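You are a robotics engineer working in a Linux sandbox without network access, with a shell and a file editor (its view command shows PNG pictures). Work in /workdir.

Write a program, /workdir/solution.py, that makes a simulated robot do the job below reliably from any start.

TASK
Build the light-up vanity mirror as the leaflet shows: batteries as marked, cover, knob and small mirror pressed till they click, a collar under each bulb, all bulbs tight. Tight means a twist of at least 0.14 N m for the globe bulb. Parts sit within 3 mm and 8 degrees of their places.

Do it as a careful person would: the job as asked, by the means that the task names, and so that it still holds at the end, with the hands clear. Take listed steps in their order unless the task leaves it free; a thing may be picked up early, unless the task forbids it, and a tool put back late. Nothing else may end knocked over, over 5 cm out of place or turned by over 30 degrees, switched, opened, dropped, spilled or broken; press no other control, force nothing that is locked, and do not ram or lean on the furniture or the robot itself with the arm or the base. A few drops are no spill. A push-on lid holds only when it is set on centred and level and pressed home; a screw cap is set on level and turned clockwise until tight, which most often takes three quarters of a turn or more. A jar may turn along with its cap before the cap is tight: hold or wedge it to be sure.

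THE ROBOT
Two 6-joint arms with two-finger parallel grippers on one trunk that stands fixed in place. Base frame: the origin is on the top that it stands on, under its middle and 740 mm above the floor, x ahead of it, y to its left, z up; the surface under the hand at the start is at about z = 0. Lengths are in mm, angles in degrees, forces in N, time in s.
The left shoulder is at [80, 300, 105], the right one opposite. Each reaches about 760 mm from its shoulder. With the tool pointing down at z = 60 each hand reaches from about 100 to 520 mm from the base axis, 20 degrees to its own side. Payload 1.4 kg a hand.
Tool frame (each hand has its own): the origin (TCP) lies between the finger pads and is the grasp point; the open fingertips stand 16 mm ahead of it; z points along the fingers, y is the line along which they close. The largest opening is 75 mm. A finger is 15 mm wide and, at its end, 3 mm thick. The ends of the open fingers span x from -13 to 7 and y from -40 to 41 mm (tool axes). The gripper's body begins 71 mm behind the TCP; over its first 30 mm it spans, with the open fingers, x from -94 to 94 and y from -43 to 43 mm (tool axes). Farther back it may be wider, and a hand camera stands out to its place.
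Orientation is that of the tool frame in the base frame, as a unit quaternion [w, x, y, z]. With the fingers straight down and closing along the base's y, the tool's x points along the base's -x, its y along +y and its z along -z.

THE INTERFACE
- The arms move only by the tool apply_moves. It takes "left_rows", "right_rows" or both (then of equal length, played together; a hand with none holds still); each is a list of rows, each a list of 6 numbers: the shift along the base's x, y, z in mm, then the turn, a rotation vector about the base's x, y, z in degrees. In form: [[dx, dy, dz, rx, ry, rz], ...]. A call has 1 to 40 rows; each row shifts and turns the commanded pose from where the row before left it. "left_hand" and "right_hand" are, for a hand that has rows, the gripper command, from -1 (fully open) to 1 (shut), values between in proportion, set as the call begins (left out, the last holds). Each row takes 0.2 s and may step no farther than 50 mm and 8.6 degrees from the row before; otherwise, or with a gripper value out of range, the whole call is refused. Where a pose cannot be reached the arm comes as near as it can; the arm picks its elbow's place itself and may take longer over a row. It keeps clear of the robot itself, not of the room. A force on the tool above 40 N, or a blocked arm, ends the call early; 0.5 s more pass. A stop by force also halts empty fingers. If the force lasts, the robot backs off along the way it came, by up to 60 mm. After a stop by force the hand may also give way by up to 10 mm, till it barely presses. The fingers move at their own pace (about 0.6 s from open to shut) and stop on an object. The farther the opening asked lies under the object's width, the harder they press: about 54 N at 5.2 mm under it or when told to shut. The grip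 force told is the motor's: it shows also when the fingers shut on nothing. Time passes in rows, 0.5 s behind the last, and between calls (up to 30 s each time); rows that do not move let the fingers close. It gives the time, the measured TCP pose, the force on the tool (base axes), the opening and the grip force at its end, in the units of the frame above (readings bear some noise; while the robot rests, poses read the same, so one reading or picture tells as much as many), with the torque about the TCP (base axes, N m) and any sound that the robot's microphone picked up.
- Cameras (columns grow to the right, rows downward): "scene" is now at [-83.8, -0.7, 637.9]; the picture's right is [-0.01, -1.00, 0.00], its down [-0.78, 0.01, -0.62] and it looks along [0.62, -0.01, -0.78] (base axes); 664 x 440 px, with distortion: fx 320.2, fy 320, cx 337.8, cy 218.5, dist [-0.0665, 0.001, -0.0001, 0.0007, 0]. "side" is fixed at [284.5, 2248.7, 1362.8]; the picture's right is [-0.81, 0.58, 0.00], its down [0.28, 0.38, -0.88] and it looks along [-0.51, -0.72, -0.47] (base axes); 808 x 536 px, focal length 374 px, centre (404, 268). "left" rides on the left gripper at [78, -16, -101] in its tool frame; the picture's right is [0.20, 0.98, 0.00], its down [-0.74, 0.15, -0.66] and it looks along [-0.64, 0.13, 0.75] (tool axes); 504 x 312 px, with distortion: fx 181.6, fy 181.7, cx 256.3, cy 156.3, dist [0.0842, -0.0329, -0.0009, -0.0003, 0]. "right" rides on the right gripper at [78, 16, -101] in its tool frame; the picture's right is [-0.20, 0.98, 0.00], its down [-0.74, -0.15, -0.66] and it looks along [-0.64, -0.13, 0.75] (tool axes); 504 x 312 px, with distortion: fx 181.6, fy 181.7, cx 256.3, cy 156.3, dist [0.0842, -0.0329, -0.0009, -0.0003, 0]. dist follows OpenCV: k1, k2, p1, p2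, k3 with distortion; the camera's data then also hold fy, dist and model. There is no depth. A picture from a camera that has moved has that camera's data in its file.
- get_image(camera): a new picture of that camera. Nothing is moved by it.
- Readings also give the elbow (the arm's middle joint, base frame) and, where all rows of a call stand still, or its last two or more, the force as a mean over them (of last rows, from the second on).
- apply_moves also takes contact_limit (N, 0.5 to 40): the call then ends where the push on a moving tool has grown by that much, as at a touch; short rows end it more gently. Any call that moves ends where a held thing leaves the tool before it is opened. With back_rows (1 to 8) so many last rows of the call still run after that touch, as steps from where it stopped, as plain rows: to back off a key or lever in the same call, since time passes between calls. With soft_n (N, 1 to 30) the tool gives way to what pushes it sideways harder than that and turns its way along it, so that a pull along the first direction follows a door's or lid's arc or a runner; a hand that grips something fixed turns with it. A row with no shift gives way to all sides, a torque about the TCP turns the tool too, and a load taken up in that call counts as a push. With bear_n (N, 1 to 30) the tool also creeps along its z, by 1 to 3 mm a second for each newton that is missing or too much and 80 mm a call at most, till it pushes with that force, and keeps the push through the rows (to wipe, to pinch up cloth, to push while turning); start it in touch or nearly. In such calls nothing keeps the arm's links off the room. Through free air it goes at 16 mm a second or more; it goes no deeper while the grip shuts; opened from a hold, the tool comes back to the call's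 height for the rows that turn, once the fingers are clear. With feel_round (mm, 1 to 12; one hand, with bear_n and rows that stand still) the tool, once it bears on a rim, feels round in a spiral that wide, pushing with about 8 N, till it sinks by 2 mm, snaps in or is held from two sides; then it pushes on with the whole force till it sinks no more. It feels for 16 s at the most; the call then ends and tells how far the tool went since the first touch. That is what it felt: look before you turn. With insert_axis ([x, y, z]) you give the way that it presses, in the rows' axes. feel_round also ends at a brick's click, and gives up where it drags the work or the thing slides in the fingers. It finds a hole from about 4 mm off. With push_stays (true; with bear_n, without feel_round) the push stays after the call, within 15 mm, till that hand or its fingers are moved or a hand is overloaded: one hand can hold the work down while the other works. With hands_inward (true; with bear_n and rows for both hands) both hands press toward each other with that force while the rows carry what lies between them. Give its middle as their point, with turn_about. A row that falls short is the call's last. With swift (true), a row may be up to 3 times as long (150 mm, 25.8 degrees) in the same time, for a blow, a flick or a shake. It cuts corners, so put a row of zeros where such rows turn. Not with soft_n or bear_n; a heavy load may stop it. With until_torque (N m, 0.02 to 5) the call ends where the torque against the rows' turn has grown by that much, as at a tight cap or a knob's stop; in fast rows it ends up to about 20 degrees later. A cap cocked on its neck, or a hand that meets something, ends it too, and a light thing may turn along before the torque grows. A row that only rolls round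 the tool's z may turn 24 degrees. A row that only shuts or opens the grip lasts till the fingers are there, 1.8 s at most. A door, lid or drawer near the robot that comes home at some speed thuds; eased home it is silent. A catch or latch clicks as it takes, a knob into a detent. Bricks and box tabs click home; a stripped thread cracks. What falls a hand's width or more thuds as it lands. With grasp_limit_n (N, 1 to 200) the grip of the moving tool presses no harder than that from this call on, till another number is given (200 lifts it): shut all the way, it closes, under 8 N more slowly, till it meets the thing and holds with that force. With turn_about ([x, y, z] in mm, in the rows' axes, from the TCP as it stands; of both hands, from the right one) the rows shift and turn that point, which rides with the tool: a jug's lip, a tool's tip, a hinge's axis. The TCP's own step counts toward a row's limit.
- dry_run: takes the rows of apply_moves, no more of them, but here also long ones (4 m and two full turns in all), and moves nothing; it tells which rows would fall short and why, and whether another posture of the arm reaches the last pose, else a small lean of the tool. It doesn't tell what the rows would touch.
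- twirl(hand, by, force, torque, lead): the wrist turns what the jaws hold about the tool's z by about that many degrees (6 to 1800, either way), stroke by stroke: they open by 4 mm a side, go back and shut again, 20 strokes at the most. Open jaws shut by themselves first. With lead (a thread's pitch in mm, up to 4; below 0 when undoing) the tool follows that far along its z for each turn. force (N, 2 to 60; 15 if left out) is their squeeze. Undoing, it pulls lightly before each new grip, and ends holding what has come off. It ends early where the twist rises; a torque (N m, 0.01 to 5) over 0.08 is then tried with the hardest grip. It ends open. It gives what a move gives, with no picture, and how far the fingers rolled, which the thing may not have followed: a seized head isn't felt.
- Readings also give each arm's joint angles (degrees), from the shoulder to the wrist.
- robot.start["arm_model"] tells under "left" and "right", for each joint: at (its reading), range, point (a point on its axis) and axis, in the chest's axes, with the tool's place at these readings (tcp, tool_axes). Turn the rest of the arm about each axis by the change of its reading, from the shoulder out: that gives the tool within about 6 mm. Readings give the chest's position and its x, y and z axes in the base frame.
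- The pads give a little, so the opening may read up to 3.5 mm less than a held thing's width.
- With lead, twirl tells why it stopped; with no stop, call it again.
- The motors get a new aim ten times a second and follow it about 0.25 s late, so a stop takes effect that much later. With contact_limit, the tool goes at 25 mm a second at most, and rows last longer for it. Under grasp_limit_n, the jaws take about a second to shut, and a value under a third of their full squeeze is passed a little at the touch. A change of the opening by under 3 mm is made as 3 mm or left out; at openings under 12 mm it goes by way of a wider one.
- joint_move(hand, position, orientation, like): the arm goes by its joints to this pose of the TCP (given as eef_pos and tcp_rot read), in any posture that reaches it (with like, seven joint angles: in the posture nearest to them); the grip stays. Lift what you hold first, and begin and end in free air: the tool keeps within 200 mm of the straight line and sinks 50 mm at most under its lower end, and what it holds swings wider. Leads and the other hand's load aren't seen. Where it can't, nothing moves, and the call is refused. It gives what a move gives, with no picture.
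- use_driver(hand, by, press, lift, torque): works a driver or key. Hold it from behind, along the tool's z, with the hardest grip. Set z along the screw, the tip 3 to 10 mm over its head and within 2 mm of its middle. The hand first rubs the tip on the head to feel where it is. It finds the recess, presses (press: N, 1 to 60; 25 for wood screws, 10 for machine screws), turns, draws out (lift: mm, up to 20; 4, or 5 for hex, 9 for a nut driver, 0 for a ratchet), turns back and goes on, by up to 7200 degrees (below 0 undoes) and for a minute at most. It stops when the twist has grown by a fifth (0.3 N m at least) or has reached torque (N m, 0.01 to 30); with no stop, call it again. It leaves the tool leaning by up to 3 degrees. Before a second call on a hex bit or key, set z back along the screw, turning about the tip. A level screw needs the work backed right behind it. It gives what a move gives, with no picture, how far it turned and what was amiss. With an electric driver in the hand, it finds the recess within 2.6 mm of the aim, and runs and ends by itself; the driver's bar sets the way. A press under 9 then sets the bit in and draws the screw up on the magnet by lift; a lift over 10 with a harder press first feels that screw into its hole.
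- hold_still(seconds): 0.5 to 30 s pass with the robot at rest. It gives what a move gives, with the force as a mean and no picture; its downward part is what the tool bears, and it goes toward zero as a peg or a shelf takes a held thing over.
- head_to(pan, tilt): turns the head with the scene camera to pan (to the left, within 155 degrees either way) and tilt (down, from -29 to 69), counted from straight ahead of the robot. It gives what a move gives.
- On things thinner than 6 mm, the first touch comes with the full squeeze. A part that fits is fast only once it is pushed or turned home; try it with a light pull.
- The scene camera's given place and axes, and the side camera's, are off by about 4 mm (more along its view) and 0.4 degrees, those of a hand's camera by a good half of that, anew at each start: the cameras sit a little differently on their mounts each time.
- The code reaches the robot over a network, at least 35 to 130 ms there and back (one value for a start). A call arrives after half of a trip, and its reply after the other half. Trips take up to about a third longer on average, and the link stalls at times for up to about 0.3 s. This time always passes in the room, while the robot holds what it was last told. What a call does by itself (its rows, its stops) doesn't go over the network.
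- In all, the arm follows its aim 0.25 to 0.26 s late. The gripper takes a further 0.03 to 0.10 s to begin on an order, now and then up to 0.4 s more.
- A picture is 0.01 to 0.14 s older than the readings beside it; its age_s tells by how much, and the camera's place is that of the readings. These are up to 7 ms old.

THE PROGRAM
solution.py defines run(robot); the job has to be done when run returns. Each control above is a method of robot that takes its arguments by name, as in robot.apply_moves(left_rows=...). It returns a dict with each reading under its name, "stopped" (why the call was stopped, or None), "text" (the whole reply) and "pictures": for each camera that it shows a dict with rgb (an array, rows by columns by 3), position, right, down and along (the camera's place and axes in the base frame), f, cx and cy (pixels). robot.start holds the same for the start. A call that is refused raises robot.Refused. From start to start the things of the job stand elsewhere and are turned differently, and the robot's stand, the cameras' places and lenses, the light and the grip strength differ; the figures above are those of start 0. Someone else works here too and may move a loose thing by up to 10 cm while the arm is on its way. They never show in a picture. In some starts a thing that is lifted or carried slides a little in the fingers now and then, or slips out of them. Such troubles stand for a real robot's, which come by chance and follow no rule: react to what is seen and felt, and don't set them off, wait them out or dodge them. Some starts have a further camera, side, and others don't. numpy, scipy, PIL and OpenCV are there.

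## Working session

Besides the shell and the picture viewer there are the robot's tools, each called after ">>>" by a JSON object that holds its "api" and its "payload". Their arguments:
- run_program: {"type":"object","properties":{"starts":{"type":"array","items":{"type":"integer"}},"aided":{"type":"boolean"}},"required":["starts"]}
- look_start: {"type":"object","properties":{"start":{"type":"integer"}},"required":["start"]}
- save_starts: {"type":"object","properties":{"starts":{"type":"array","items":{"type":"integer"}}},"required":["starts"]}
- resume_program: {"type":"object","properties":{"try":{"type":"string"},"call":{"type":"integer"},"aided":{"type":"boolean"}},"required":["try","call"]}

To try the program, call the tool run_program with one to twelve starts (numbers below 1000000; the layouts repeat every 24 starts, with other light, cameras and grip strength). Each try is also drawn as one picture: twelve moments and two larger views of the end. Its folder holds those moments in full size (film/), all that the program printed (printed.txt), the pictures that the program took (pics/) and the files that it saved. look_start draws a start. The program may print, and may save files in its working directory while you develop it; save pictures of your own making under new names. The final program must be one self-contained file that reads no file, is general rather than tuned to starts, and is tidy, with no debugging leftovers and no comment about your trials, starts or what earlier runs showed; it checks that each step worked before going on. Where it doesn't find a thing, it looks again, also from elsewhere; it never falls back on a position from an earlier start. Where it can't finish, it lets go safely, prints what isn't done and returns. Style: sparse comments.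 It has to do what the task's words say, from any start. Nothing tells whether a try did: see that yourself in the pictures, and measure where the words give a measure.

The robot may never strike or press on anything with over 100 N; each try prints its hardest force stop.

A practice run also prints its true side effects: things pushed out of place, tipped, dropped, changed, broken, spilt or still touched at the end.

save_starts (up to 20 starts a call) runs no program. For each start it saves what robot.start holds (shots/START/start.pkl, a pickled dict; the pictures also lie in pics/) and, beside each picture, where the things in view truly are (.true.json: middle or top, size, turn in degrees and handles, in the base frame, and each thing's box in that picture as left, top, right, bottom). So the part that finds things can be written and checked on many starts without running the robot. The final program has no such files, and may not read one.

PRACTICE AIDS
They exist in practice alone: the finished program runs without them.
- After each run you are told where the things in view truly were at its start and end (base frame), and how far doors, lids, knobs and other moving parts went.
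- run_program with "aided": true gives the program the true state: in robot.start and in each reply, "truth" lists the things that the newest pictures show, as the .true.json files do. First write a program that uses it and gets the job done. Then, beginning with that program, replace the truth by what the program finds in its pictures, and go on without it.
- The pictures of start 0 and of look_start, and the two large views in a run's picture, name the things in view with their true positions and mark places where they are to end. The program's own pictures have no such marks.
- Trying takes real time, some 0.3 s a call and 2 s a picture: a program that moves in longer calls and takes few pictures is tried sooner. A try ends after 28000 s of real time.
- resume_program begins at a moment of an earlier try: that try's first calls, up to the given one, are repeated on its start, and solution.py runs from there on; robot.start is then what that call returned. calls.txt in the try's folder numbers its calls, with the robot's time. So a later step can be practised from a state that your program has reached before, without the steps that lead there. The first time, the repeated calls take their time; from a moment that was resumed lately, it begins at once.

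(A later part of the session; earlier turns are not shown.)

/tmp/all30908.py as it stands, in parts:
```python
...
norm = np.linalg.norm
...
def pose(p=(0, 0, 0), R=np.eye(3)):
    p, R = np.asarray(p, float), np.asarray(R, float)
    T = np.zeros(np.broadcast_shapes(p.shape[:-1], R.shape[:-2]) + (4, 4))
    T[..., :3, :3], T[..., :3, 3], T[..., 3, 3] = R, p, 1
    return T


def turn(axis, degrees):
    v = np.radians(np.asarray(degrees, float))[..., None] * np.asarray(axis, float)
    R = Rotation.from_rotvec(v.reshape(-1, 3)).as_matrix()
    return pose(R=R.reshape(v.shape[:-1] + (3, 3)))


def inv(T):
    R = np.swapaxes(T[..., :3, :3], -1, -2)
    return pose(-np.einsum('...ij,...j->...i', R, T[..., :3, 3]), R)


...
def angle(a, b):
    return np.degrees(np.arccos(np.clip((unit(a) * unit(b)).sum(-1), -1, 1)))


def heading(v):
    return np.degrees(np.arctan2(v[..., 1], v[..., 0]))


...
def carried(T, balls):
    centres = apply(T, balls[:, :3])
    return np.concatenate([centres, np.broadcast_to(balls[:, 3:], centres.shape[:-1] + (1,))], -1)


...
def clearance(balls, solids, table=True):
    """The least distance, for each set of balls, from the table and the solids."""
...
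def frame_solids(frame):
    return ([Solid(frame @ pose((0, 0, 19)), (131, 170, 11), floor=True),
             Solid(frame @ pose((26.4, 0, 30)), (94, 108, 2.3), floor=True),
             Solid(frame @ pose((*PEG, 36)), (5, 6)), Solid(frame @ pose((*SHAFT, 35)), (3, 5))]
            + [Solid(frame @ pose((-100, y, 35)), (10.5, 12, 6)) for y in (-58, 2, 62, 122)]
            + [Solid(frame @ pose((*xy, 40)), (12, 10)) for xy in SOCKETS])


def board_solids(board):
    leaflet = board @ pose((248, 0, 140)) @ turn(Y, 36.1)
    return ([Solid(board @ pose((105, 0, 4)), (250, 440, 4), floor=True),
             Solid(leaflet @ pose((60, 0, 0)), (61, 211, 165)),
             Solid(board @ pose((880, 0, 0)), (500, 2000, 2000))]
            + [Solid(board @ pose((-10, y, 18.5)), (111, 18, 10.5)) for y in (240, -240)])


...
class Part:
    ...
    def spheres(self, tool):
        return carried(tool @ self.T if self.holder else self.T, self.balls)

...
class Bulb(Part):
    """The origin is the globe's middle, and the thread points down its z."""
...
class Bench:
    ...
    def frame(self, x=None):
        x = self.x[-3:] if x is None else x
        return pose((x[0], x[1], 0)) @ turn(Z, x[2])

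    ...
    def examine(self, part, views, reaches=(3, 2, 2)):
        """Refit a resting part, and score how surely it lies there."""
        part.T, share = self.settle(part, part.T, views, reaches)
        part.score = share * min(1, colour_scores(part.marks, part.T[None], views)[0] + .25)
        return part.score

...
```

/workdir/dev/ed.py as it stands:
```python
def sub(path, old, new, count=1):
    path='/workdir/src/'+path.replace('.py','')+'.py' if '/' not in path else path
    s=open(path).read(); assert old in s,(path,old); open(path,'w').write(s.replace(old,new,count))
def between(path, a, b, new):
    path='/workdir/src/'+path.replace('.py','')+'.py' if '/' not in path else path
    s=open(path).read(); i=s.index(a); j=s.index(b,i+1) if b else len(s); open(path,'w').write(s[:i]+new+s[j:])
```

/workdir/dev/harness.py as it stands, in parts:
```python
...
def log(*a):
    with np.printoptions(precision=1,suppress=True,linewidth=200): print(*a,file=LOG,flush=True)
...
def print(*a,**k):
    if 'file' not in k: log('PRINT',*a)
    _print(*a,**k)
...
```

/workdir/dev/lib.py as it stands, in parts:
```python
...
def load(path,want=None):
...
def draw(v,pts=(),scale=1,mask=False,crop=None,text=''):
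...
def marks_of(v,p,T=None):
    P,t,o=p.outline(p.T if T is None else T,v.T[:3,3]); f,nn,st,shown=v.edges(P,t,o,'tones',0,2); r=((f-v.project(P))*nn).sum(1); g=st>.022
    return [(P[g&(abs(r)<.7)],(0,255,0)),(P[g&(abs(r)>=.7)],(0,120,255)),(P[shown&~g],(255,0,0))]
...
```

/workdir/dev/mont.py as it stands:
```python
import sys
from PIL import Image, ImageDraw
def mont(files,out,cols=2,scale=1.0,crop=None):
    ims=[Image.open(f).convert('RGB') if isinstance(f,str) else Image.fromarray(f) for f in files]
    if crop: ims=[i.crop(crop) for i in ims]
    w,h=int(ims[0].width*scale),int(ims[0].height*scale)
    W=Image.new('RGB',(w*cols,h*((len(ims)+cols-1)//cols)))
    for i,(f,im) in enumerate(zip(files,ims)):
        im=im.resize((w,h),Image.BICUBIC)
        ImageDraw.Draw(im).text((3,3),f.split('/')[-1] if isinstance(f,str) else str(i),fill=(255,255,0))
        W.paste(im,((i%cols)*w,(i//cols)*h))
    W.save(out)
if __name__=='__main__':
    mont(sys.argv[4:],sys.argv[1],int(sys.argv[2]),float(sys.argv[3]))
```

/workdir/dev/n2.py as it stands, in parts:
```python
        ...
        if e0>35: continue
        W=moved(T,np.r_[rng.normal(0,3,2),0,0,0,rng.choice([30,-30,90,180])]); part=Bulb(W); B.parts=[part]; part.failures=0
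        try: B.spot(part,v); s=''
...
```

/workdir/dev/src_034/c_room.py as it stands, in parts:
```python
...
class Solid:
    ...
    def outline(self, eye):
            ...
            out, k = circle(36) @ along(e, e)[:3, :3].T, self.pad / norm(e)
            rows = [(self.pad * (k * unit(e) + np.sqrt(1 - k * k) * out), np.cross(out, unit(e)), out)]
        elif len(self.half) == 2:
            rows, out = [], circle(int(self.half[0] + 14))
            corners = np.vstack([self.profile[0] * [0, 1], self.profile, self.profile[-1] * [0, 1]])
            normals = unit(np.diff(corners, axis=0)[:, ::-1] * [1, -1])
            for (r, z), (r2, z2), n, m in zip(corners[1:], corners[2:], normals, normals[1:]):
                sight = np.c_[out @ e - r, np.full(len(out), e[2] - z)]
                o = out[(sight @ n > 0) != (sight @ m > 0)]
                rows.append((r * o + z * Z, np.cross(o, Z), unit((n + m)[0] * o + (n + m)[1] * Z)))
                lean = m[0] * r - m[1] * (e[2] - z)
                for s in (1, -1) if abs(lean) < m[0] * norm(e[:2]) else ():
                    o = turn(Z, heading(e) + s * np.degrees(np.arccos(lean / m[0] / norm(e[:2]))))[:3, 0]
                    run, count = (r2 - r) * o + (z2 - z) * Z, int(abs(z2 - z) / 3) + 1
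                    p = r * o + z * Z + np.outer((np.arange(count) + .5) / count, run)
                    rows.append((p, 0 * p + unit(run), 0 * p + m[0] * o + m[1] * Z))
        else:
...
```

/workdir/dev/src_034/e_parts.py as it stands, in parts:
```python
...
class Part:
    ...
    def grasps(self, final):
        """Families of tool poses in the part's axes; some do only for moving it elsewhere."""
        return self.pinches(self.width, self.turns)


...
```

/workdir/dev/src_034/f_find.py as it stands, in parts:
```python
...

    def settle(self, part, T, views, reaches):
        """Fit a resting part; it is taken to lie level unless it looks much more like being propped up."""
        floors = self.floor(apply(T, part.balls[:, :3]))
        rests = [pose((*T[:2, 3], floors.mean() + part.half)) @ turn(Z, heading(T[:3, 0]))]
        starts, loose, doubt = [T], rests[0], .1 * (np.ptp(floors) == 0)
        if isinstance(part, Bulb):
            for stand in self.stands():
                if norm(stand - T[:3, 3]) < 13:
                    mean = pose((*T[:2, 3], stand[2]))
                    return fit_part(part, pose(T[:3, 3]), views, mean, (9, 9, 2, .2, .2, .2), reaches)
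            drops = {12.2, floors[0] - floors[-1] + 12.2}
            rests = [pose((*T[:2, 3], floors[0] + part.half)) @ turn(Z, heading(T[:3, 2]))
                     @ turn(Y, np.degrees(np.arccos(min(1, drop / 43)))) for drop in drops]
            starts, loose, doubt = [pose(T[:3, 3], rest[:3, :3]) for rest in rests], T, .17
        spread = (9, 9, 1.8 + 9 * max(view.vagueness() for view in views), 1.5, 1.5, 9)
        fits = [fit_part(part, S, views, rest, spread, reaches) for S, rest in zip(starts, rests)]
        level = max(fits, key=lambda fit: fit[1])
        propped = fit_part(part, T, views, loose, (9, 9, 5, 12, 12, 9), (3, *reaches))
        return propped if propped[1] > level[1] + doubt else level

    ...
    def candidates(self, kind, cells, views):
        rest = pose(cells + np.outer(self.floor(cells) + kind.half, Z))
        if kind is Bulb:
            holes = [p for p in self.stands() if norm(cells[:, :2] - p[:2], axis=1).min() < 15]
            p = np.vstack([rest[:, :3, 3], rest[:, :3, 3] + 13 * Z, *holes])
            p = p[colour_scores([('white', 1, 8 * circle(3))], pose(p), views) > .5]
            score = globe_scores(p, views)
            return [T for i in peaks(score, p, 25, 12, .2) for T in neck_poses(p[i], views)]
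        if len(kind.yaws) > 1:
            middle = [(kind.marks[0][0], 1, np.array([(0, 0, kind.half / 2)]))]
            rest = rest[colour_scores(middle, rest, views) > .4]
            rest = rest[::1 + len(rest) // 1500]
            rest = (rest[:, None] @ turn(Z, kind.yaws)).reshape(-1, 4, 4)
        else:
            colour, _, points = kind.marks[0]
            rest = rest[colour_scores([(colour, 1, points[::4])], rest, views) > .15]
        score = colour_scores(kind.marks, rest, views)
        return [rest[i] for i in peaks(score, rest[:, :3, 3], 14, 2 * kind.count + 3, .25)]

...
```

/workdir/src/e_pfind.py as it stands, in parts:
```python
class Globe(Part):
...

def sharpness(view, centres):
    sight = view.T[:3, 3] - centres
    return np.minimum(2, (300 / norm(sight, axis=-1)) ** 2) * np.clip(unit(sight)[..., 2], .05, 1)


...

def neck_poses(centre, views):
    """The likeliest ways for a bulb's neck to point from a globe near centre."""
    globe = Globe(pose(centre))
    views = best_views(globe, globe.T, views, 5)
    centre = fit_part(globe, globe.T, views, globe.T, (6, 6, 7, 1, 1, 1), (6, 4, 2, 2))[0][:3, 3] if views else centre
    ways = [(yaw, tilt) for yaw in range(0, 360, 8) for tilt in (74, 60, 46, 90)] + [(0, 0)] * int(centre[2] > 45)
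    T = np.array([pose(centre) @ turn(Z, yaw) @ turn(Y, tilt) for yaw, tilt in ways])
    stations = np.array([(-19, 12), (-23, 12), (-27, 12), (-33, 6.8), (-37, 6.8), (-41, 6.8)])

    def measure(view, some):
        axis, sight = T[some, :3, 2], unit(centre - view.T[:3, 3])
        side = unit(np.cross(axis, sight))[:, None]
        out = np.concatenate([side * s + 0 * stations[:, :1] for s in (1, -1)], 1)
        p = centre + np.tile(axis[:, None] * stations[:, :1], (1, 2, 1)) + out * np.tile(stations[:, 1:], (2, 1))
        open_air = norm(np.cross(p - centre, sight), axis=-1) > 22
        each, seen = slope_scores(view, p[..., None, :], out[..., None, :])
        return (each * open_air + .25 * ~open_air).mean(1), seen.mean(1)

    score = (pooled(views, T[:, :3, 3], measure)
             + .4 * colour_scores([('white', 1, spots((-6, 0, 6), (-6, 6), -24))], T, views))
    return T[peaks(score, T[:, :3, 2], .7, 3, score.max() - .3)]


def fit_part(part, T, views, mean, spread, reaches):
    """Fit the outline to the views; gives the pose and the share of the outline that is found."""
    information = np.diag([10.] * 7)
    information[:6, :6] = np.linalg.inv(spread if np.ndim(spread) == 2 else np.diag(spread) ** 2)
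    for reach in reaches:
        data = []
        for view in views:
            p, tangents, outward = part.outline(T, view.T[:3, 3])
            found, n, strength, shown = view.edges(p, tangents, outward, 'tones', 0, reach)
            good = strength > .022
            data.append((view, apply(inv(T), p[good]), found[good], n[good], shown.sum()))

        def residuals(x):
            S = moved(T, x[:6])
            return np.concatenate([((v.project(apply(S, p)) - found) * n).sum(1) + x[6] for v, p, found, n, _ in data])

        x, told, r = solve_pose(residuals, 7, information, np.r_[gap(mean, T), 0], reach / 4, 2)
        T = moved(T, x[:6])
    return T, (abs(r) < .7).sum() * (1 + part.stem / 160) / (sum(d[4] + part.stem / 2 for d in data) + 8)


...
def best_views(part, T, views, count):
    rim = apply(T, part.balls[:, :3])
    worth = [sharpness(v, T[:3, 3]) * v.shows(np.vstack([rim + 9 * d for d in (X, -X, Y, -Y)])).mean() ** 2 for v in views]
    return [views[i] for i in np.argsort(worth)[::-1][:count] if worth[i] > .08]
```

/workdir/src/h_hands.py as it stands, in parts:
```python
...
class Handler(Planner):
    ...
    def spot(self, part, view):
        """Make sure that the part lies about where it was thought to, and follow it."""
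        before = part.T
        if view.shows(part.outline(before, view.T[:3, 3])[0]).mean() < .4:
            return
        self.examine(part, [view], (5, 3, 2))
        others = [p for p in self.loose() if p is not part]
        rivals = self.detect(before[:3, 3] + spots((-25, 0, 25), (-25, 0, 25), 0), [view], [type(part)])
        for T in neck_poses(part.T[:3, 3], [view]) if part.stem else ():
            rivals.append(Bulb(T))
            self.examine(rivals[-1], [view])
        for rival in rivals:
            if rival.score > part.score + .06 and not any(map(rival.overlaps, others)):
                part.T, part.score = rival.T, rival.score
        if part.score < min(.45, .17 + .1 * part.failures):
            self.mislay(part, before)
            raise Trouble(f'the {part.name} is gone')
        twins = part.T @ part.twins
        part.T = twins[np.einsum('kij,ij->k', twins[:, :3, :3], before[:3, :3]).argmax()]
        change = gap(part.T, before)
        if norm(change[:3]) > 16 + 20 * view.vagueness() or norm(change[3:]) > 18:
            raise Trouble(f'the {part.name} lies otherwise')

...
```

```bash
cd /workdir; python - <<'E'
exec(open('/workdir/dev/ed.py').read())
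between('e_pfind','def neck_poses','    stations =','''def neck_poses(centre, views, ground):
    """The likeliest ways for a bulb's neck to point from a globe near centre, down to the ground."""
    globe = Globe(pose(centre))
    views = best_views(globe, globe.T, views, 5)
    if not views:
        return []
    centre = fit_part(globe, globe.T, views, globe.T, (6, 6, 7, 1, 1, 1), (6, 4, 2, 2))[0][:3, 3]
    T = pose(centre) @ turn(Z, range(0, 360, 8))[:, None] @ turn(Y, range(30, 111, 4))
    room = clearance(carried(T, Bulb.balls[1:]), ground) - min(0, clearance(globe.spheres(None), ground))
    T = np.array([*T[np.arange(len(T)), abs(room).argmin(1)], *[pose(centre)] * int(centre[2] > 45)])
''')
sub('h_hands','neck_poses(part.T[:3, 3], [view])','neck_poses(part.T[:3, 3], [view], self.ground())')
sub('f_find','neck_poses(p[i], views)','neck_poses(p[i], views, self.ground())')
sub('f_find','''    def settle(''','''    def ground(self):
        return board_solids(self.board) + frame_solids(self.frame())

    def settle(''') if 'def settle' in open('/workdir/src/f_find.py').read() else print('elsewhere')
sub('f_find','''        return propped if propped[1] > level[1] + doubt else level''','''        if part.stem:
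            room = clearance(carried(propped[0], part.balls)[:, None], self.ground())
            doubt += .03 * max(0, min(0, room[0]) - room[1:].min() - 4)
        return propped if propped[1] > level[1] + doubt else level''')
E
sed -i 's/^        W=moved(T,np.r_\[rng.normal(0,3,2),0,0,0,rng.choice(\[30,-30,90,180\])\])/        W=moved(T,np.r_[rng.normal(0,3,2),0,0,0,rng.choice([30,-30,90,180] if len(sys.argv)<3 else [5,-5])])/' dev/n2.py
python dev/n2.py src; python dev/n2.py src 1;  python dev/n2.py dev/src_034 1
```

```text
34/7 26 816 2>7 s0.49 t73/74  | 1008 4>5 s0.80 t68/74 wise
34/11 23 1037 2>10 s0.48 t73/93 wise | 1039 1>23 s0.62 t57/93 wise | 1189 5>25 s0.40 t72/74 wise
34/18 24 847 2>20 s0.58 t73/74 wise | 857 1>8 s0.64 t67/74  | 859 3>7 s0.63 t73/74  | 983 5>23 s0.45 t74/74 wise | 1000 1>5 s0.46 t74/74  | 1140 4>19 s0.53 t73/74 wise
34/20 41 528 2>8 s0.50 t73/74  | 634 1>23 s0.55 t103/74 wise | 745 2>24 s0.51 t73/74 wise | 747 1>10 s0.42 t48/74 wise | 834 6>12 s0.49 t75/92 wise | 836 3>7 s0.57 t73/92 wise | 932 34>68 s0.36 t37/47 wise | 948 23>15 s0.67 t51/47 wise | 972 7>13 s0.66 t27/47 wise | 1026 7>17 s0.64 t34/47 wise | 1120 19>19 s0.44 t32/47 wise | 1215 25>36 s0.39 t104/47 wise | 1217 23>49 s0.24 t104/47 wise
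30/13 23 651 4>9 s0.33 t49/74 wise | 847 2>6 s0.55 t73/74 wise
29/17 29 777 2>6 s0.07 t74/74 gone | 1350 2>6 s0.50 t73/74 
ok 0.8313253012048193 166 propped 0.5769230769230769 26.0 0.19s each
34/7 26 974 5>8 s0.33 t73/74  | 1008 4>5 s0.80 t68/74 
34/11 23 
34/18 24 1142 5>8 s0.54 t72/74 
34/20 41 747 1>10 s0.42 t48/74 wise | 836 3>7 s0.57 t73/92  | 932 34>68 s0.36 t37/47 wise | 948 23>15 s0.67 t51/47 wise | 1026 7>17 s0.64 t34/47 wise | 1120 19>19 s0.44 t32/47 wise | 1195 23>23 s0.51 t74/47  | 1215 25>38 s0.30 t75/47 wise | 1217 23>39 s0.24 t104/47 wise
30/13 23 651 4>9 s0.33 t49/74 wise
29/17 29 689 2>7 s0.67 t60/74 wise | 777 2>9 s0.10 t75/74 gone
ok 0.9096385542168675 166 propped 0.6923076923076923 26.0 0.20s each
34/7 26 599 5>6 s0.55 t57/47  | 974 5>7 s0.26 t74/74 
34/11 23 1037 2>17 s0.45 t85/93 wise
34/18 24 729 1>11 s0.63 t54/74 wise | 981 6>11 s0.64 t66/74  | 1142 5>7 s0.71 t64/74 wise
34/20 41 747 1>8 s0.35 t73/74  | 836 3>23 s0.64 t55/92 wise | 932 34>48 s0.27 t73/47 wise | 950 17>12 s0.57 t56/47 wise | 1028 7>18 s0.57 t52/47 wise | 1110 18>19 s0.43 t73/47 wise | 1120 19>10 s0.61 t58/47 wise | 1195 23>23 s0.51 t74/47  | 1205 22>22 s0.46 t73/47 wise | 1215 25>75 s0.39 t0/47 wise | 1217 23>39 s0.24 t104/47 wise | 1235 1>9 s0.43 t75/74  | 1249 1>15 s0.32 t74/74 wise
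30/13 23 552 2>21 s0.63 t60/74 wise | 571 4>6 s0.51 t74/74  | 651 4>6 s0.28 t74/74 wise
29/17 29 777 2>9 s0.10 t75/74 gone | 798 2>22 s0.61 t55/74 wise | 991 3>7 s0.61 t71/74 
ok 0.8493975903614458 166 propped 0.5384615384615384 26.0 0.13s each
```

```bash
cd /workdir; cat > dev/n1.py <<'E'
exec(open('dev/lib.py').read())
import re
ims=[]
for path,ns in eval(sys.argv[1]).items():
  p='runs/%03d_start%s'%(int(path.split('/')[0]),path.split('/')[1])
  L_={int(m[0]):m for m in re.findall(r'spot (\d+) ([\d.]+) \[.*\] t(\d+) true \[(.*)\] y(-?\d+) t(\d+)',open(p+'/log.txt').read())}
  D,B,V=load(path,lambda d:d['n'] in ns)
  for n,v in V.items():
    B.x[-3:]=(*v.frame[:2,3],heading(v.frame[:3,0])); F=inv(v.frame); tr=np.array(eval(L_[n][3]))
    part=Bulb(v.T@v.fits[0][1]); B.parts=[part]
    print(n,'eye',(F@v.T)[:3,3].round(),tr,L_[n][5]); best=part; part.score=-1
    for T in neck_poses(part.T[:3,3],[v],B.ground()):
        p=Bulb(T); s=B.examine(p,[v]); L=F@p.T
        print('   ',(F@T)[:3,3].round(),'%.0f %.0f'%(heading(T[:3,2]),angle(T[:3,2],Z)),'->',L[:3,3].round(),'%.0f %.0f s%.2f err %.0f'%(heading(L[:3,2]),angle(L[:3,2],Z),s,norm(centre(p,L)-tr)))
        if s>best.score: best=p
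    ims.append(draw(v,marks_of(v,best),3,crop=(centre(best),170),text=str(n)))
mont(ims,'v/a.png',4,1)
E
python dev/n1.py "{'34/20':[634,745,747,836,932,948,1026,1120,1215],'34/11':[1039],'34/18':[847],'29/17':[777]}"
```

```text
634 eye [  46. -293.  147.] [  58 -199   24] 74
    [  49. -193.   30.] 160 66 -> [  49. -192.   28.] 161 73 s0.48 err 4
    [  49. -193.   30.] -80 110 -> [  49. -193.   29.] -80 102 s0.48 err 23
    [  49. -193.   30.] 128 98 -> [  49. -192.   28.] 129 74 s0.42 err 3
745 eye [-219. -208.  214.] [-200 -213   17] 74
    [-201. -202.   20.] 104 70 -> [-201. -202.   20.] 106 73 s0.50 err 3
    [-201. -202.   20.] -96 70 -> [-201. -202.   20.] -95 74 s0.49 err 24
    [-201. -202.   20.] -144 70 -> [-201. -202.   20.] -144 74 s0.51 err 21
747 eye [-223. -214.  176.] [-200 -213   17] 74
    [-201. -202.   22.] 104 70 -> [-200. -202.   21.] 105 72 s0.52 err 3
    [-201. -202.   22.] -104 70 -> [-200. -202.   21.] -100 73 s0.43 err 24
    [-201. -202.   22.] -176 70 -> [-200. -202.   21.] -178 74 s0.46 err 17
836 eye [-66. 376. 151.] [-61 445  21] 92
    [-58. 456.  22.] -96 66 -> [-58. 457.  21.] -97 73 s0.43 err 25
    [-58. 456.  22.] 0 66 -> [-58. 457.  21.] 1 74 s0.36 err 15
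    [-58. 456.  22.] 56 86 -> [-58. 457.  20.] 57 73 s0.55 err 6
932 eye [-68. 283. 217.] [-76 196  32] 47
    [-32. 201.  30.] 160 66 -> [-30. 201.  28.] 157 74 s0.04 err 57
    [-32. 201.  30.] -16 66 -> [-31. 200.  28.] -17 73 s0.06 err 35
    [-32. 201.  30.] -152 102 -> [-33. 201.  28.] -153 73 s0.03 err 55
948 eye [-174.  207.  223.] [-76 196  32] 47
    [-75. 186.  40.] 152 54 -> [-77. 186.  42.] 153 49 s0.63 err 16
    [-75. 186.  40.] -152 38 -> [-77. 186.  42.] -155 38 s0.59 err 9
    [-75. 186.  40.] 64 82 -> [-68. 185.  30.] 61 103 s0.33 err 22
1026 eye [-107.  272.  234.] [-76 196  32] 47
    [-76. 187.  42.] -104 46 -> [-76. 188.  44.] -99 39 s0.50 err 2
    [-76. 187.  42.] 152 82 -> [-74. 181.  30.] 151 103 s0.38 err 25
    [-76. 187.  42.] 72 90 -> [-76. 187.  42.] 72 85 s0.53 err 24
1120 eye [-166.  285.  151.] [-75 196  32] 47
    [-75. 186.  41.] 168 46 -> [-67. 176.  32.] 173 73 s0.40 err 29
    [-75. 186.  41.] 96 90 -> [-67. 177.  32.] 96 72 s0.37 err 33
    [-75. 186.  41.] 152 86 -> [-67. 177.  32.] 150 72 s0.38 err 32
1215 eye [-82. 316. 143.] [-75 196  32] 47
    [-76. 187.  42.] 24 82 -> [-74. 173.  32.] 15 73 s0.30 err 29
    [-76. 187.  42.] 96 90 -> [-76. 187.  42.] 95 92 s0.44 err 24
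    [-76. 187.  42.] -104 46 -> [-76. 187.  42.] -98 48 s0.61 err 2
1039 eye [ 25. 376. 144.] [ 38 444  21] 93
    [ 41. 456.  22.] -112 66 -> [ 41. 456.  23.] -113 57 s0.62 err 24
    [ 41. 456.  22.] 168 74 -> [ 41. 455.  23.] 170 73 s0.35 err 18
    [ 41. 456.  22.] 96 82 -> [ 42. 457.  21.] 96 73 s0.44 err 6
847 eye [ 97. 204. 141.] [115 343  25] 74
    [103. 344.  29.] -120 70 -> [103. 344.  29.] -126 73 s0.50 err 12
    [103. 344.  29.] -72 70 -> [103. 344.  28.] -76 73 s0.58 err 20
    [103. 344.  29.] -168 70 -> [103. 344.  29.] -172 73 s0.58 err 2
777 eye [-251. -222.  132.] [-133 -201   25] 74
    [-124. -198.   28.] -168 66 -> [-124. -199.   28.] -161 74 s0.06 err 21
    [-124. -198.   28.] -64 90 -> [-124. -198.   29.] -63 73 s0.06 err 14
    [-124. -198.   28.] -8 58 -> [-123. -199.   28.] -7 74 s0.09 err 4
```

View /workdir/v/a.png

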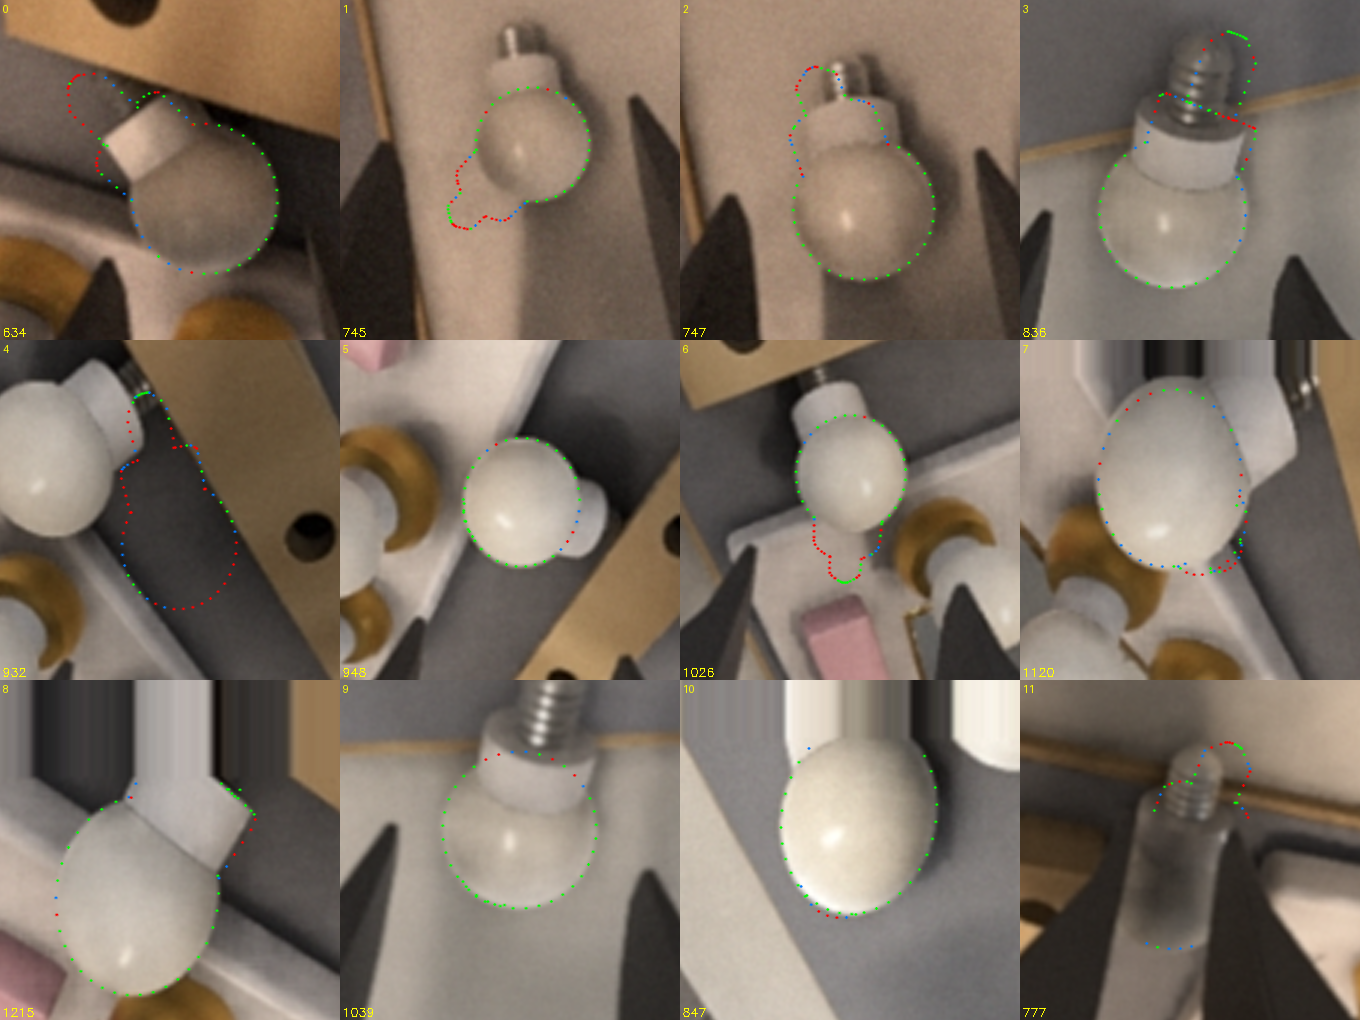

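```bash
cd /workdir; python - <<'E'
exec(open('/workdir/dev/ed.py').read())
sub('e_pfind','range(0, 360, 8))[:, None] @ turn(Y, range(30, 111, 4))','range(0, 360, 3))[:, None] @ turn(Y, range(30, 111, 3))')
sub('c_room','o = out[(sight @ n > 0) != (sight @ m > 0)]','o = out[((sight @ n > 0) != (sight @ m > 0)) & (r > 3)]')
sub('h_hands','self.examine(rivals[-1], [view])','self.examine(rivals[-1], [view], (5, 3, 2))')
E
python dev/n2.py src; python dev/n2.py src 1; grep -n "lathed(" src/*.py
```

```text
34/7 26 601 4>6 s0.67 t42/47 wise
34/11 23 756 2>5 s0.63 t54/74 wise | 1037 2>17 s0.47 t74/93 wise | 1039 1>24 s0.64 t57/93 wise | 1189 5>26 s0.50 t73/74 wise
34/18 24 847 2>20 s0.59 t72/74 wise | 857 1>8 s0.64 t67/74  | 859 3>7 s0.63 t73/74  | 1140 4>6 s0.55 t73/74 wise | 1142 5>20 s0.52 t74/74 
34/20 41 634 1>21 s0.53 t72/74 wise | 728 1>6 s0.54 t73/74  | 747 1>9 s0.45 t43/74 wise | 836 3>17 s0.45 t74/92  | 932 34>61 s0.37 t75/47 wise | 948 23>15 s0.58 t42/47 wise | 960 18>17 s0.64 t48/47 wise | 972 7>13 s0.66 t27/47 wise | 1016 6>11 s0.67 t41/47 wise | 1026 7>15 s0.70 t24/47 wise | 1130 30>14 s0.64 t45/47 wise | 1195 23>75 s0.56 t0/47 wise | 1215 25>37 s0.33 t73/47 wise | 1217 23>36 s0.28 t74/47 wise
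30/13 23 651 4>10 s0.40 t49/74 wise | 669 1>18 s0.51 t74/74 
29/17 29 777 2>6 s0.06 t74/74 gone
ok 0.8373493975903614 166 propped 0.46153846153846156 26.0 0.21s each
34/7 26 
34/11 23 1037 2>17 s0.47 t74/93 wise
34/18 24 1142 5>8 s0.55 t72/74 
34/20 41 747 1>9 s0.45 t43/74 wise | 932 34>61 s0.37 t75/47 wise | 948 23>15 s0.58 t42/47 wise | 1026 7>15 s0.70 t24/47 wise | 1028 7>24 s0.52 t94/47 wise | 1110 18>22 s0.51 t74/47 wise | 1130 30>14 s0.64 t45/47 wise | 1195 23>23 s0.54 t74/47  | 1215 25>40 s0.45 t72/47 wise | 1217 23>39 s0.24 t104/47 wise
30/13 23 651 4>10 s0.40 t49/74 wise
29/17 29 
ok 0.9216867469879518 166 propped 0.6153846153846154 26.0 0.20s each
src/c_room.py:52:def lathed(*profile, T=np.eye(4)):
src/e_parts.py:91:    shape, rings = [lathed((7, -24.6), (7, 23.8), T=turn(Y, 90))], [(7, -24.6), (7, 11), (7, 23.8)]
src/e_parts.py:121:    shape, balls = [lathed((12.4, -8), (12.4, 8))], ring_of(5, 8, 6)
src/e_parts.py:127:    shape, balls, rings = [lathed((28, -7), (28, 5.8), (24.5, 7))], ring_of(21, 7, 14), [(24.5, 7)]
src/e_parts.py:135:    shape, rings = [lathed((20.8, -9), (21.8, -4), (21.8, 2), (18.7, 9))], [(11.4, 9), (18.7, 9)]
src/e_parts.py:143:    shape = [Solid(pose(), (0, 0, 0), 20), lathed((12.2, -28), (13.2, -27), (13.2, -14)),
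src/e_parts.py:144:             lathed((2.5, -45.5), (6.5, -41.5), (6.5, -28))]
```

```bash
cd /workdir; sed -i 's/s=B.examine(p,\[v\]); L/s=B.examine(p,[v],(5,3,2)); L/' dev/n1.py; python dev/n1.py "{'34/20':[634,747,836,948,1026,1028,1130,1195,1215],'34/11':[1037,1189],'30/13':[651]}"
```

```text
634 eye [  46. -293.  147.] [  58 -199   24] 74
    [  49. -193.   30.] 159 66 -> [  49. -192.   28.] 160 73 s0.48 err 3
    [  49. -193.   30.] -84 108 -> [  49. -193.   29.] -86 72 s0.50 err 21
    [  49. -193.   30.] 132 99 -> [  48. -192.   28.] 134 73 s0.41 err 2
747 eye [-223. -214.  176.] [-200 -213   17] 74
    [-201. -202.   22.] 93 69 -> [-201. -202.   21.] 92 73 s0.74 err 2
    [-201. -202.   22.] 144 69 -> [-200. -202.   20.] 145 74 s0.42 err 11
    [-201. -202.   22.] -108 69 -> [-200. -202.   19.] -111 72 s0.45 err 23
836 eye [-66. 376. 151.] [-61 445  21] 92
    [-58. 456.  22.] 84 84 -> [-58. 456.  21.] 86 85 s0.44 err 3
    [-58. 456.  22.] 171 69 -> [-58. 457.  20.] 169 73 s0.39 err 18
    [-58. 456.  22.] 3 69 -> [-58. 457.  21.] 2 74 s0.40 err 15
948 eye [-174.  207.  223.] [-76 196  32] 47
    [-75. 186.  40.] -123 39 -> [-77. 186.  42.] -117 42 s0.56 err 4
    [-75. 186.  40.] 144 39 -> [-77. 186.  42.] 145 39 s0.58 err 15
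    [-75. 186.  40.] 63 81 -> [-68. 185.  29.] 61 103 s0.33 err 22
1026 eye [-107.  272.  234.] [-76 196  32] 47
    [-76. 187.  42.] 153 84 -> [-74. 181.  29.] 153 72 s0.34 err 25
    [-76. 187.  42.] 72 90 -> [-73. 182.  30.] 73 103 s0.35 err 26
    [-76. 187.  42.] -87 81 -> [-75. 186.  41.] -86 92 s0.58 err 10
1028 eye [-92. 263. 180.] [-76 196  32] 47
    [-76. 187.  42.] 156 81 -> [-76. 181.  30.] 158 74 s0.36 err 24
    [-76. 187.  42.] -105 45 -> [-76. 188.  43.] -107 41 s0.50 err 3
    [-76. 187.  42.] 75 90 -> [-76. 188.  43.] 78 94 s0.53 err 24
1130 eye [-177.  238.  215.] [-75 196  32] 47
    [-74. 186.  39.] -111 33 -> [-75. 186.  41.] -113 32 s0.54 err 5
    [-74. 186.  39.] 99 33 -> [-70. 184.  30.] 97 74 s0.41 err 26
    [-74. 186.  39.] 84 75 -> [-68. 184.  29.] 87 73 s0.36 err 26
1195 eye [-58. 181. 265.] [-75 196  32] 47
    [-76. 186.  37.] 69 93 -> [-77. 186.  29.] 70 103 s0.40 err 22
    [-76. 186.  37.] -93 48 -> [-77. 184.  28.] -95 73 s0.43 err 8
    [-76. 186.  37.] 24 51 -> [-76. 187.  28.] 25 73 s0.37 err 20
1215 eye [-82. 316. 143.] [-75 196  32] 47
    [-76. 187.  42.] 15 72 -> [-74. 171.  31.] 8 73 s0.30 err 29
    [-76. 187.  42.] 141 87 -> [-76. 187.  42.] 155 102 s0.50 err 22
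    [-76. 187.  42.] 90 90 -> [-74. 173.  33.] 93 74 s0.29 err 35
1037 eye [ 27. 373. 189.] [ 38 444  21] 93
    [ 42. 455.  23.] 93 81 -> [ 42. 456.  22.] 91 84 s0.45 err 5
    [ 42. 455.  23.] 27 78 -> [ 42. 456.  22.] 26 73 s0.43 err 10
    [ 42. 455.  23.] 159 78 -> [ 42. 455.  23.] 160 73 s0.46 err 17
1189 eye [  83. -357.  124.] [ 173 -329   25] 74
    [ 184. -320.   27.] 174 69 -> [ 184. -321.   28.] -178 72 s0.40 err 25
    [ 184. -320.   27.] -141 69 -> [ 183. -321.   28.] -143 73 s0.47 err 26
    [ 184. -320.   27.] 126 69 -> [ 182. -322.   29.] 125 73 s0.29 err 17
651 eye [-242.  327.  149.] [-207  274   17] 74
    [-207.  259.   19.] -84 72 -> [-207.  258.   18.] -84 72 s0.75 err 5
    [-207.  259.   19.] -138 72 -> [-207.  259.   19.] -135 73 s0.40 err 11
    [-207.  259.   19.] 117 72 -> [-207.  260.   19.] 118 73 s0.46 err 26
```

View /workdir/v/a.png

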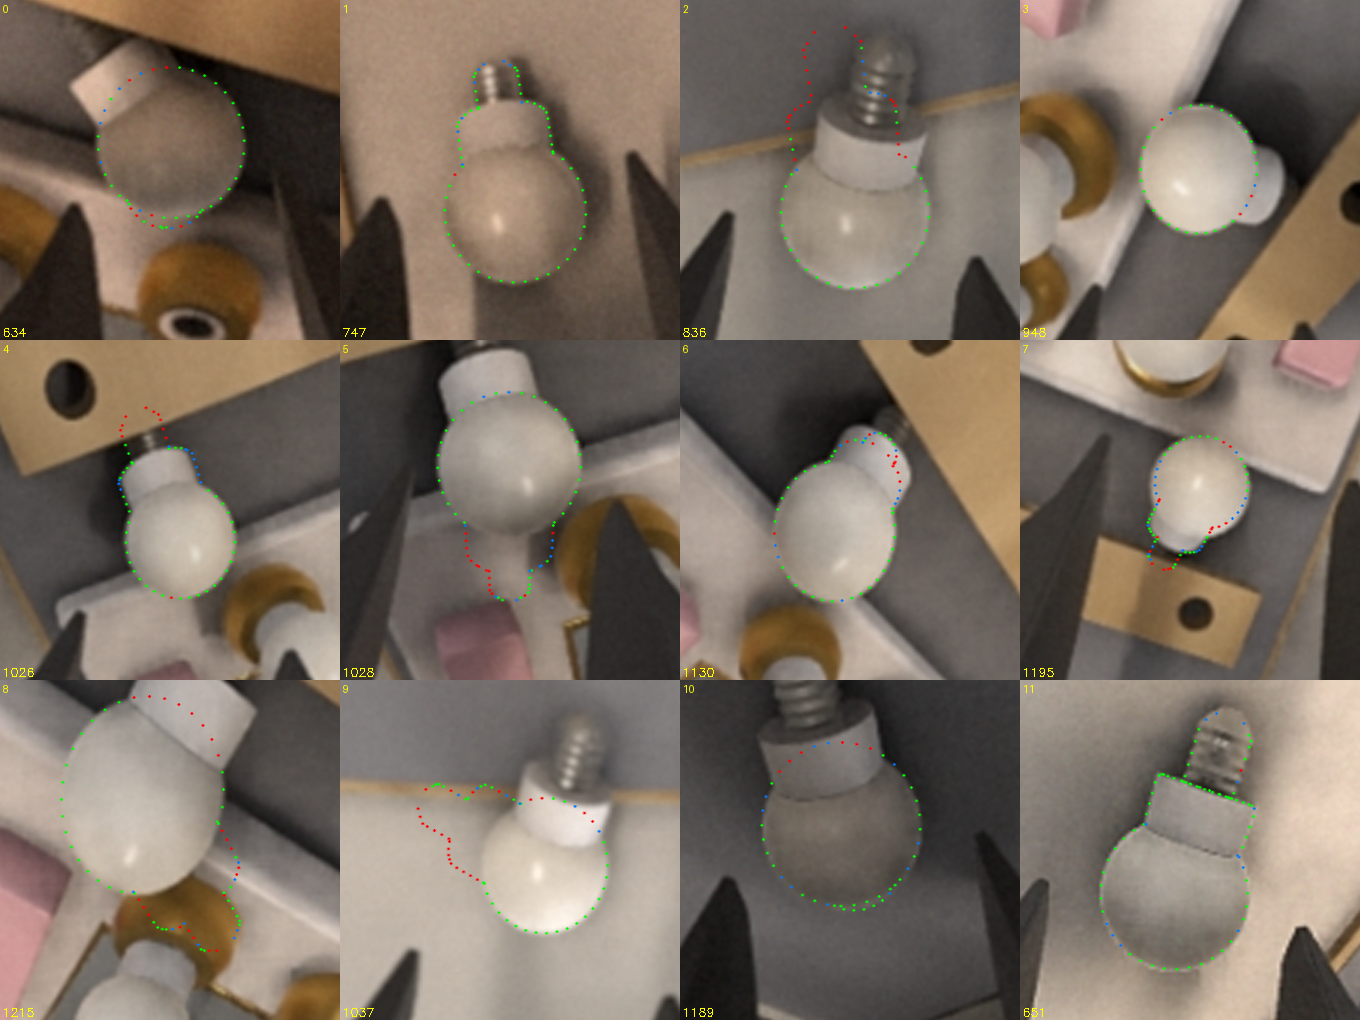

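```bash
cd /workdir; python - <<'E'
exec(open('/workdir/dev/ed.py').read())
sub('e_pfind','[(-19, 12), (-23, 12), (-27, 12), (-33, 6.8), (-37, 6.8), (-41, 6.8)]','[(z, 13.2) for z in (-17, -20, -23, -26)] + [(z, 6.5) for z in (-32, -36, -40)]')
E
python dev/n2.py src; python dev/n2.py src 1; python dev/n1.py "{'34/20':[634,747,836,948,1026,1028,1130,1195,1215],'34/11':[1037,1189],'30/13':[651]}"
```

```text
34/7 26 601 4>6 s0.67 t42/47 wise
34/11 23 756 2>5 s0.63 t54/74 wise | 1039 1>24 s0.64 t57/93 wise
34/18 24 847 2>19 s0.64 t72/74 wise | 857 1>8 s0.64 t67/74  | 859 3>7 s0.63 t73/74  | 1140 4>19 s0.54 t73/74 wise
34/20 41 632 1>24 s0.45 t75/74  | 728 1>6 s0.67 t62/74  | 747 1>9 s0.45 t43/74 wise | 932 34>61 s0.37 t75/47 wise | 948 23>15 s0.58 t42/47 wise | 960 18>17 s0.64 t48/47 wise | 972 7>13 s0.66 t27/47 wise | 1016 6>11 s0.67 t39/47 wise | 1026 7>16 s0.70 t27/47 wise | 1130 30>15 s0.64 t54/47 wise | 1195 23>75 s0.56 t0/47 wise | 1217 23>36 s0.28 t74/47 wise
30/13 23 651 4>11 s0.32 t47/74 wise
29/17 29 777 2>6 s0.06 t74/74 gone | 814 3>5 s0.44 t74/74 
ok 0.8674698795180723 166 propped 0.5769230769230769 26.0 0.19s each
34/7 26 
34/11 23 
34/18 24 
34/20 41 747 1>9 s0.45 t43/74 wise | 932 34>61 s0.37 t75/47 wise | 960 18>17 s0.64 t48/47 wise | 1026 7>16 s0.70 t27/47 wise | 1028 7>9 s0.55 t87/47 wise | 1110 18>10 s0.56 t92/47 wise | 1130 30>15 s0.64 t54/47 wise | 1195 23>23 s0.54 t74/47  | 1217 23>39 s0.24 t104/47 wise
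30/13 23 651 4>11 s0.32 t47/74 wise
29/17 29 
ok 0.9397590361445783 166 propped 0.6923076923076923 26.0 0.20s each
634 eye [  46. -293.  147.] [  58 -199   24] 74
    [  49. -193.   30.] 156 66 -> [  49. -193.   29.] 156 74 s0.45 err 3
    [  49. -193.   30.] -81 108 -> [  49. -193.   29.] -80 102 s0.43 err 23
    [  49. -193.   30.] 123 99 -> [  48. -192.   28.] 124 74 s0.36 err 4
747 eye [-223. -214.  176.] [-200 -213   17] 74
    [-201. -202.   22.] 93 69 -> [-201. -202.   21.] 92 73 s0.74 err 2
    [-201. -202.   22.] 144 69 -> [-200. -202.   20.] 145 74 s0.42 err 11
    [-201. -202.   22.] -162 69 -> [-200. -202.   21.] -162 73 s0.43 err 19
836 eye [-66. 376. 151.] [-61 445  21] 92
    [-58. 456.  22.] 0 69 -> [-58. 457.  21.] 2 74 s0.39 err 15
    [-58. 456.  22.] 171 69 -> [-58. 457.  20.] 169 73 s0.39 err 18
    [-58. 456.  22.] 114 84 -> [-58. 457.  21.] 115 73 s0.45 err 9
948 eye [-174.  207.  223.] [-76 196  32] 47
    [-75. 186.  40.] -102 39 -> [-76. 187.  42.] -105 37 s0.57 err 3
    [-75. 186.  40.] 144 39 -> [-77. 186.  42.] 145 39 s0.58 err 15
    [-75. 186.  40.] 57 81 -> [-69. 184.  30.] 59 73 s0.30 err 23
1026 eye [-107.  272.  234.] [-76 196  32] 47
    [-76. 187.  42.] -87 81 -> [-75. 186.  41.] -86 92 s0.58 err 10
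    [-76. 187.  42.] 165 72 -> [-76. 187.  44.] 167 75 s0.60 err 19
    [-76. 187.  42.] 30 84 -> [-72. 181.  29.] 28 73 s0.31 err 23
1028 eye [-92. 263. 180.] [-76 196  32] 47
    [-76. 187.  42.] -90 81 -> [-75. 182.  29.] -90 74 s0.34 err 7
    [-76. 187.  42.] 162 63 -> [-76. 188.  43.] 164 69 s0.49 err 18
    [-76. 187.  42.] 63 90 -> [-76. 187.  43.] 62 96 s0.44 err 24
1130 eye [-177.  238.  215.] [-75 196  32] 47
    [-74. 186.  39.] -105 33 -> [-76. 186.  41.] -113 31 s0.58 err 4
    [-74. 186.  39.] 99 33 -> [-70. 184.  30.] 97 74 s0.41 err 26
    [-74. 186.  39.] 93 75 -> [-70. 184.  30.] 97 73 s0.37 err 26
1195 eye [-58. 181. 265.] [-75 196  32] 47
    [-76. 186.  37.] 87 93 -> [-77. 187.  29.] 82 73 s0.48 err 23
    [-76. 186.  37.] 24 51 -> [-76. 187.  28.] 25 73 s0.37 err 20
    [-76. 186.  37.] -93 48 -> [-77. 184.  28.] -95 73 s0.43 err 8
1215 eye [-82. 316. 143.] [-75 196  32] 47
    [-76. 187.  42.] 24 81 -> [-74. 173.  33.] 23 74 s0.31 err 30
    [-76. 187.  42.] 108 90 -> [-75. 176.  33.] 107 73 s0.26 err 33
    [-76. 187.  42.] -102 81 -> [-76. 187.  42.] -98 85 s0.43 err 10
1037 eye [ 27. 373. 189.] [ 38 444  21] 93
    [ 42. 455.  23.] 75 81 -> [ 42. 456.  21.] 74 85 s0.67 err 1
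    [ 42. 455.  23.] 156 78 -> [ 42. 455.  23.] 160 73 s0.46 err 17
    [ 42. 455.  23.] 15 75 -> [ 42. 456.  22.] 16 74 s0.41 err 12
1189 eye [  83. -357.  124.] [ 173 -329   25] 74
    [ 184. -320.   27.] 174 69 -> [ 184. -321.   28.] -178 72 s0.40 err 25
    [ 184. -320.   27.] -141 69 -> [ 183. -321.   28.] -143 73 s0.47 err 26
    [ 184. -320.   27.] 51 69 -> [ 185. -320.   27.] 48 74 s0.67 err 4
651 eye [-242.  327.  149.] [-207  274   17] 74
    [-207.  259.   19.] -84 72 -> [-207.  258.   18.] -84 72 s0.75 err 5
    [-207.  259.   19.] -135 72 -> [-207.  259.   19.] -135 73 s0.38 err 11
    [-207.  259.   19.] 117 72 -> [-207.  260.   19.] 118 73 s0.46 err 26
```

```bash
cd /workdir; python - <<'E'
exec(open('/workdir/dev/ed.py').read())
sub('e_pfind','T = np.array([*T[np.arange(len(T)), abs(room).argmin(1)], *[pose(centre)] * int(centre[2] > 45)])',
 'T = np.array([*T[abs(room) < np.maximum(3, 1.01 * abs(room).min(1, keepdims=True))], *[pose(centre)] * int(centre[2] > 45)])')
sub('e_pfind','.7, 3, score.max() - .3)]','.5, 4, score.max() - .3)]')
sub('e_pfind','(1 + part.stem / 160) / (sum(d[4] + part.stem / 2 for d in data) + 8)','(1 + part.stem / KA) / (sum(d[4] + part.stem / KB for d in data) + 8)')
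sub('e_pfind','def sharpness','KA,KB=eval(os.environ.get("Q","160,2"))\ndef sharpness')
E
for q in 160,2 80,1 ; do export Q=$q; python dev/n2.py src; python dev/n2.py src 1; done
```

```text
34/7 26 1008 4>5 s0.82 t68/74 wise
34/11 23 1039 1>23 s0.62 t57/93 wise
34/18 24 847 2>20 s0.67 t62/74 wise | 857 1>8 s0.64 t67/74  | 859 3>7 s0.63 t73/74  | 1140 4>18 s0.61 t73/74 wise
34/20 41 747 1>11 s0.42 t43/74 wise | 932 34>61 s0.37 t75/47 wise | 948 23>12 s0.64 t47/47 wise | 950 17>16 s0.62 t39/47 wise | 972 7>13 s0.66 t27/47 wise | 1016 6>8 s0.66 t51/47 wise | 1195 23>75 s0.56 t0/47 wise | 1215 25>37 s0.33 t73/47 wise | 1217 23>36 s0.28 t74/47 wise | 1249 1>6 s0.58 t74/74 wise
30/13 23 651 4>6 s0.21 t74/74 wise | 847 2>5 s0.54 t73/74 wise | 977 1>6 s0.68 t34/47 wise
29/17 29 777 2>6 s0.06 t74/74 gone
ok 0.8795180722891566 166 propped 0.6153846153846154 26.0 0.24s each
34/7 26 1008 4>5 s0.82 t68/74 
34/11 23 
34/18 24 
34/20 41 747 1>11 s0.42 t43/74 wise | 932 34>61 s0.37 t75/47 wise | 948 23>12 s0.64 t47/47 wise | 950 17>16 s0.62 t39/47  | 1195 23>23 s0.54 t74/47  | 1215 25>38 s0.30 t75/47 wise | 1217 23>39 s0.24 t104/47 wise | 1249 1>6 s0.58 t74/74 wise
30/13 23 651 4>8 s0.36 t73/74 
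29/17 29 
ok 0.9397590361445783 166 propped 0.7692307692307693 26.0 0.25s each
34/7 26 1008 4>5 s0.83 t68/74 wise
34/11 23 
34/18 24 847 2>18 s0.57 t74/74 wise | 857 1>8 s0.60 t67/74  | 859 3>7 s0.59 t73/74  | 1140 4>18 s0.57 t73/74 wise
34/20 41 747 1>11 s0.40 t43/74 wise | 932 34>61 s0.36 t75/47 wise | 948 23>12 s0.60 t47/47 wise | 950 17>16 s0.57 t39/47 wise | 972 7>13 s0.62 t27/47 wise | 1016 6>8 s0.61 t51/47 wise | 1215 25>37 s0.32 t73/47 wise | 1217 23>36 s0.28 t74/47 wise | 1249 1>9 s0.56 t73/74 wise
30/13 23 651 4>6 s0.21 t74/74 wise | 847 2>5 s0.51 t73/74 wise | 977 1>6 s0.64 t34/47 wise
29/17 29 777 2>6 s0.05 t74/74 gone
ok 0.891566265060241 166 propped 0.6923076923076923 26.0 0.25s each
34/7 26 1008 4>5 s0.83 t68/74 
34/11 23 
34/18 24 
34/20 41 747 1>8 s0.34 t74/74  | 932 34>61 s0.36 t75/47 wise | 948 23>12 s0.60 t47/47 wise | 950 17>16 s0.57 t39/47  | 1195 23>23 s0.53 t74/47  | 1215 25>32 s0.35 t74/47 wise | 1217 23>39 s0.23 t104/47 wise | 1249 1>9 s0.56 t73/74 wise
30/13 23 651 4>8 s0.36 t73/74 
29/17 29 
ok 0.9397590361445783 166 propped 0.7692307692307693 26.0 0.27s each
```

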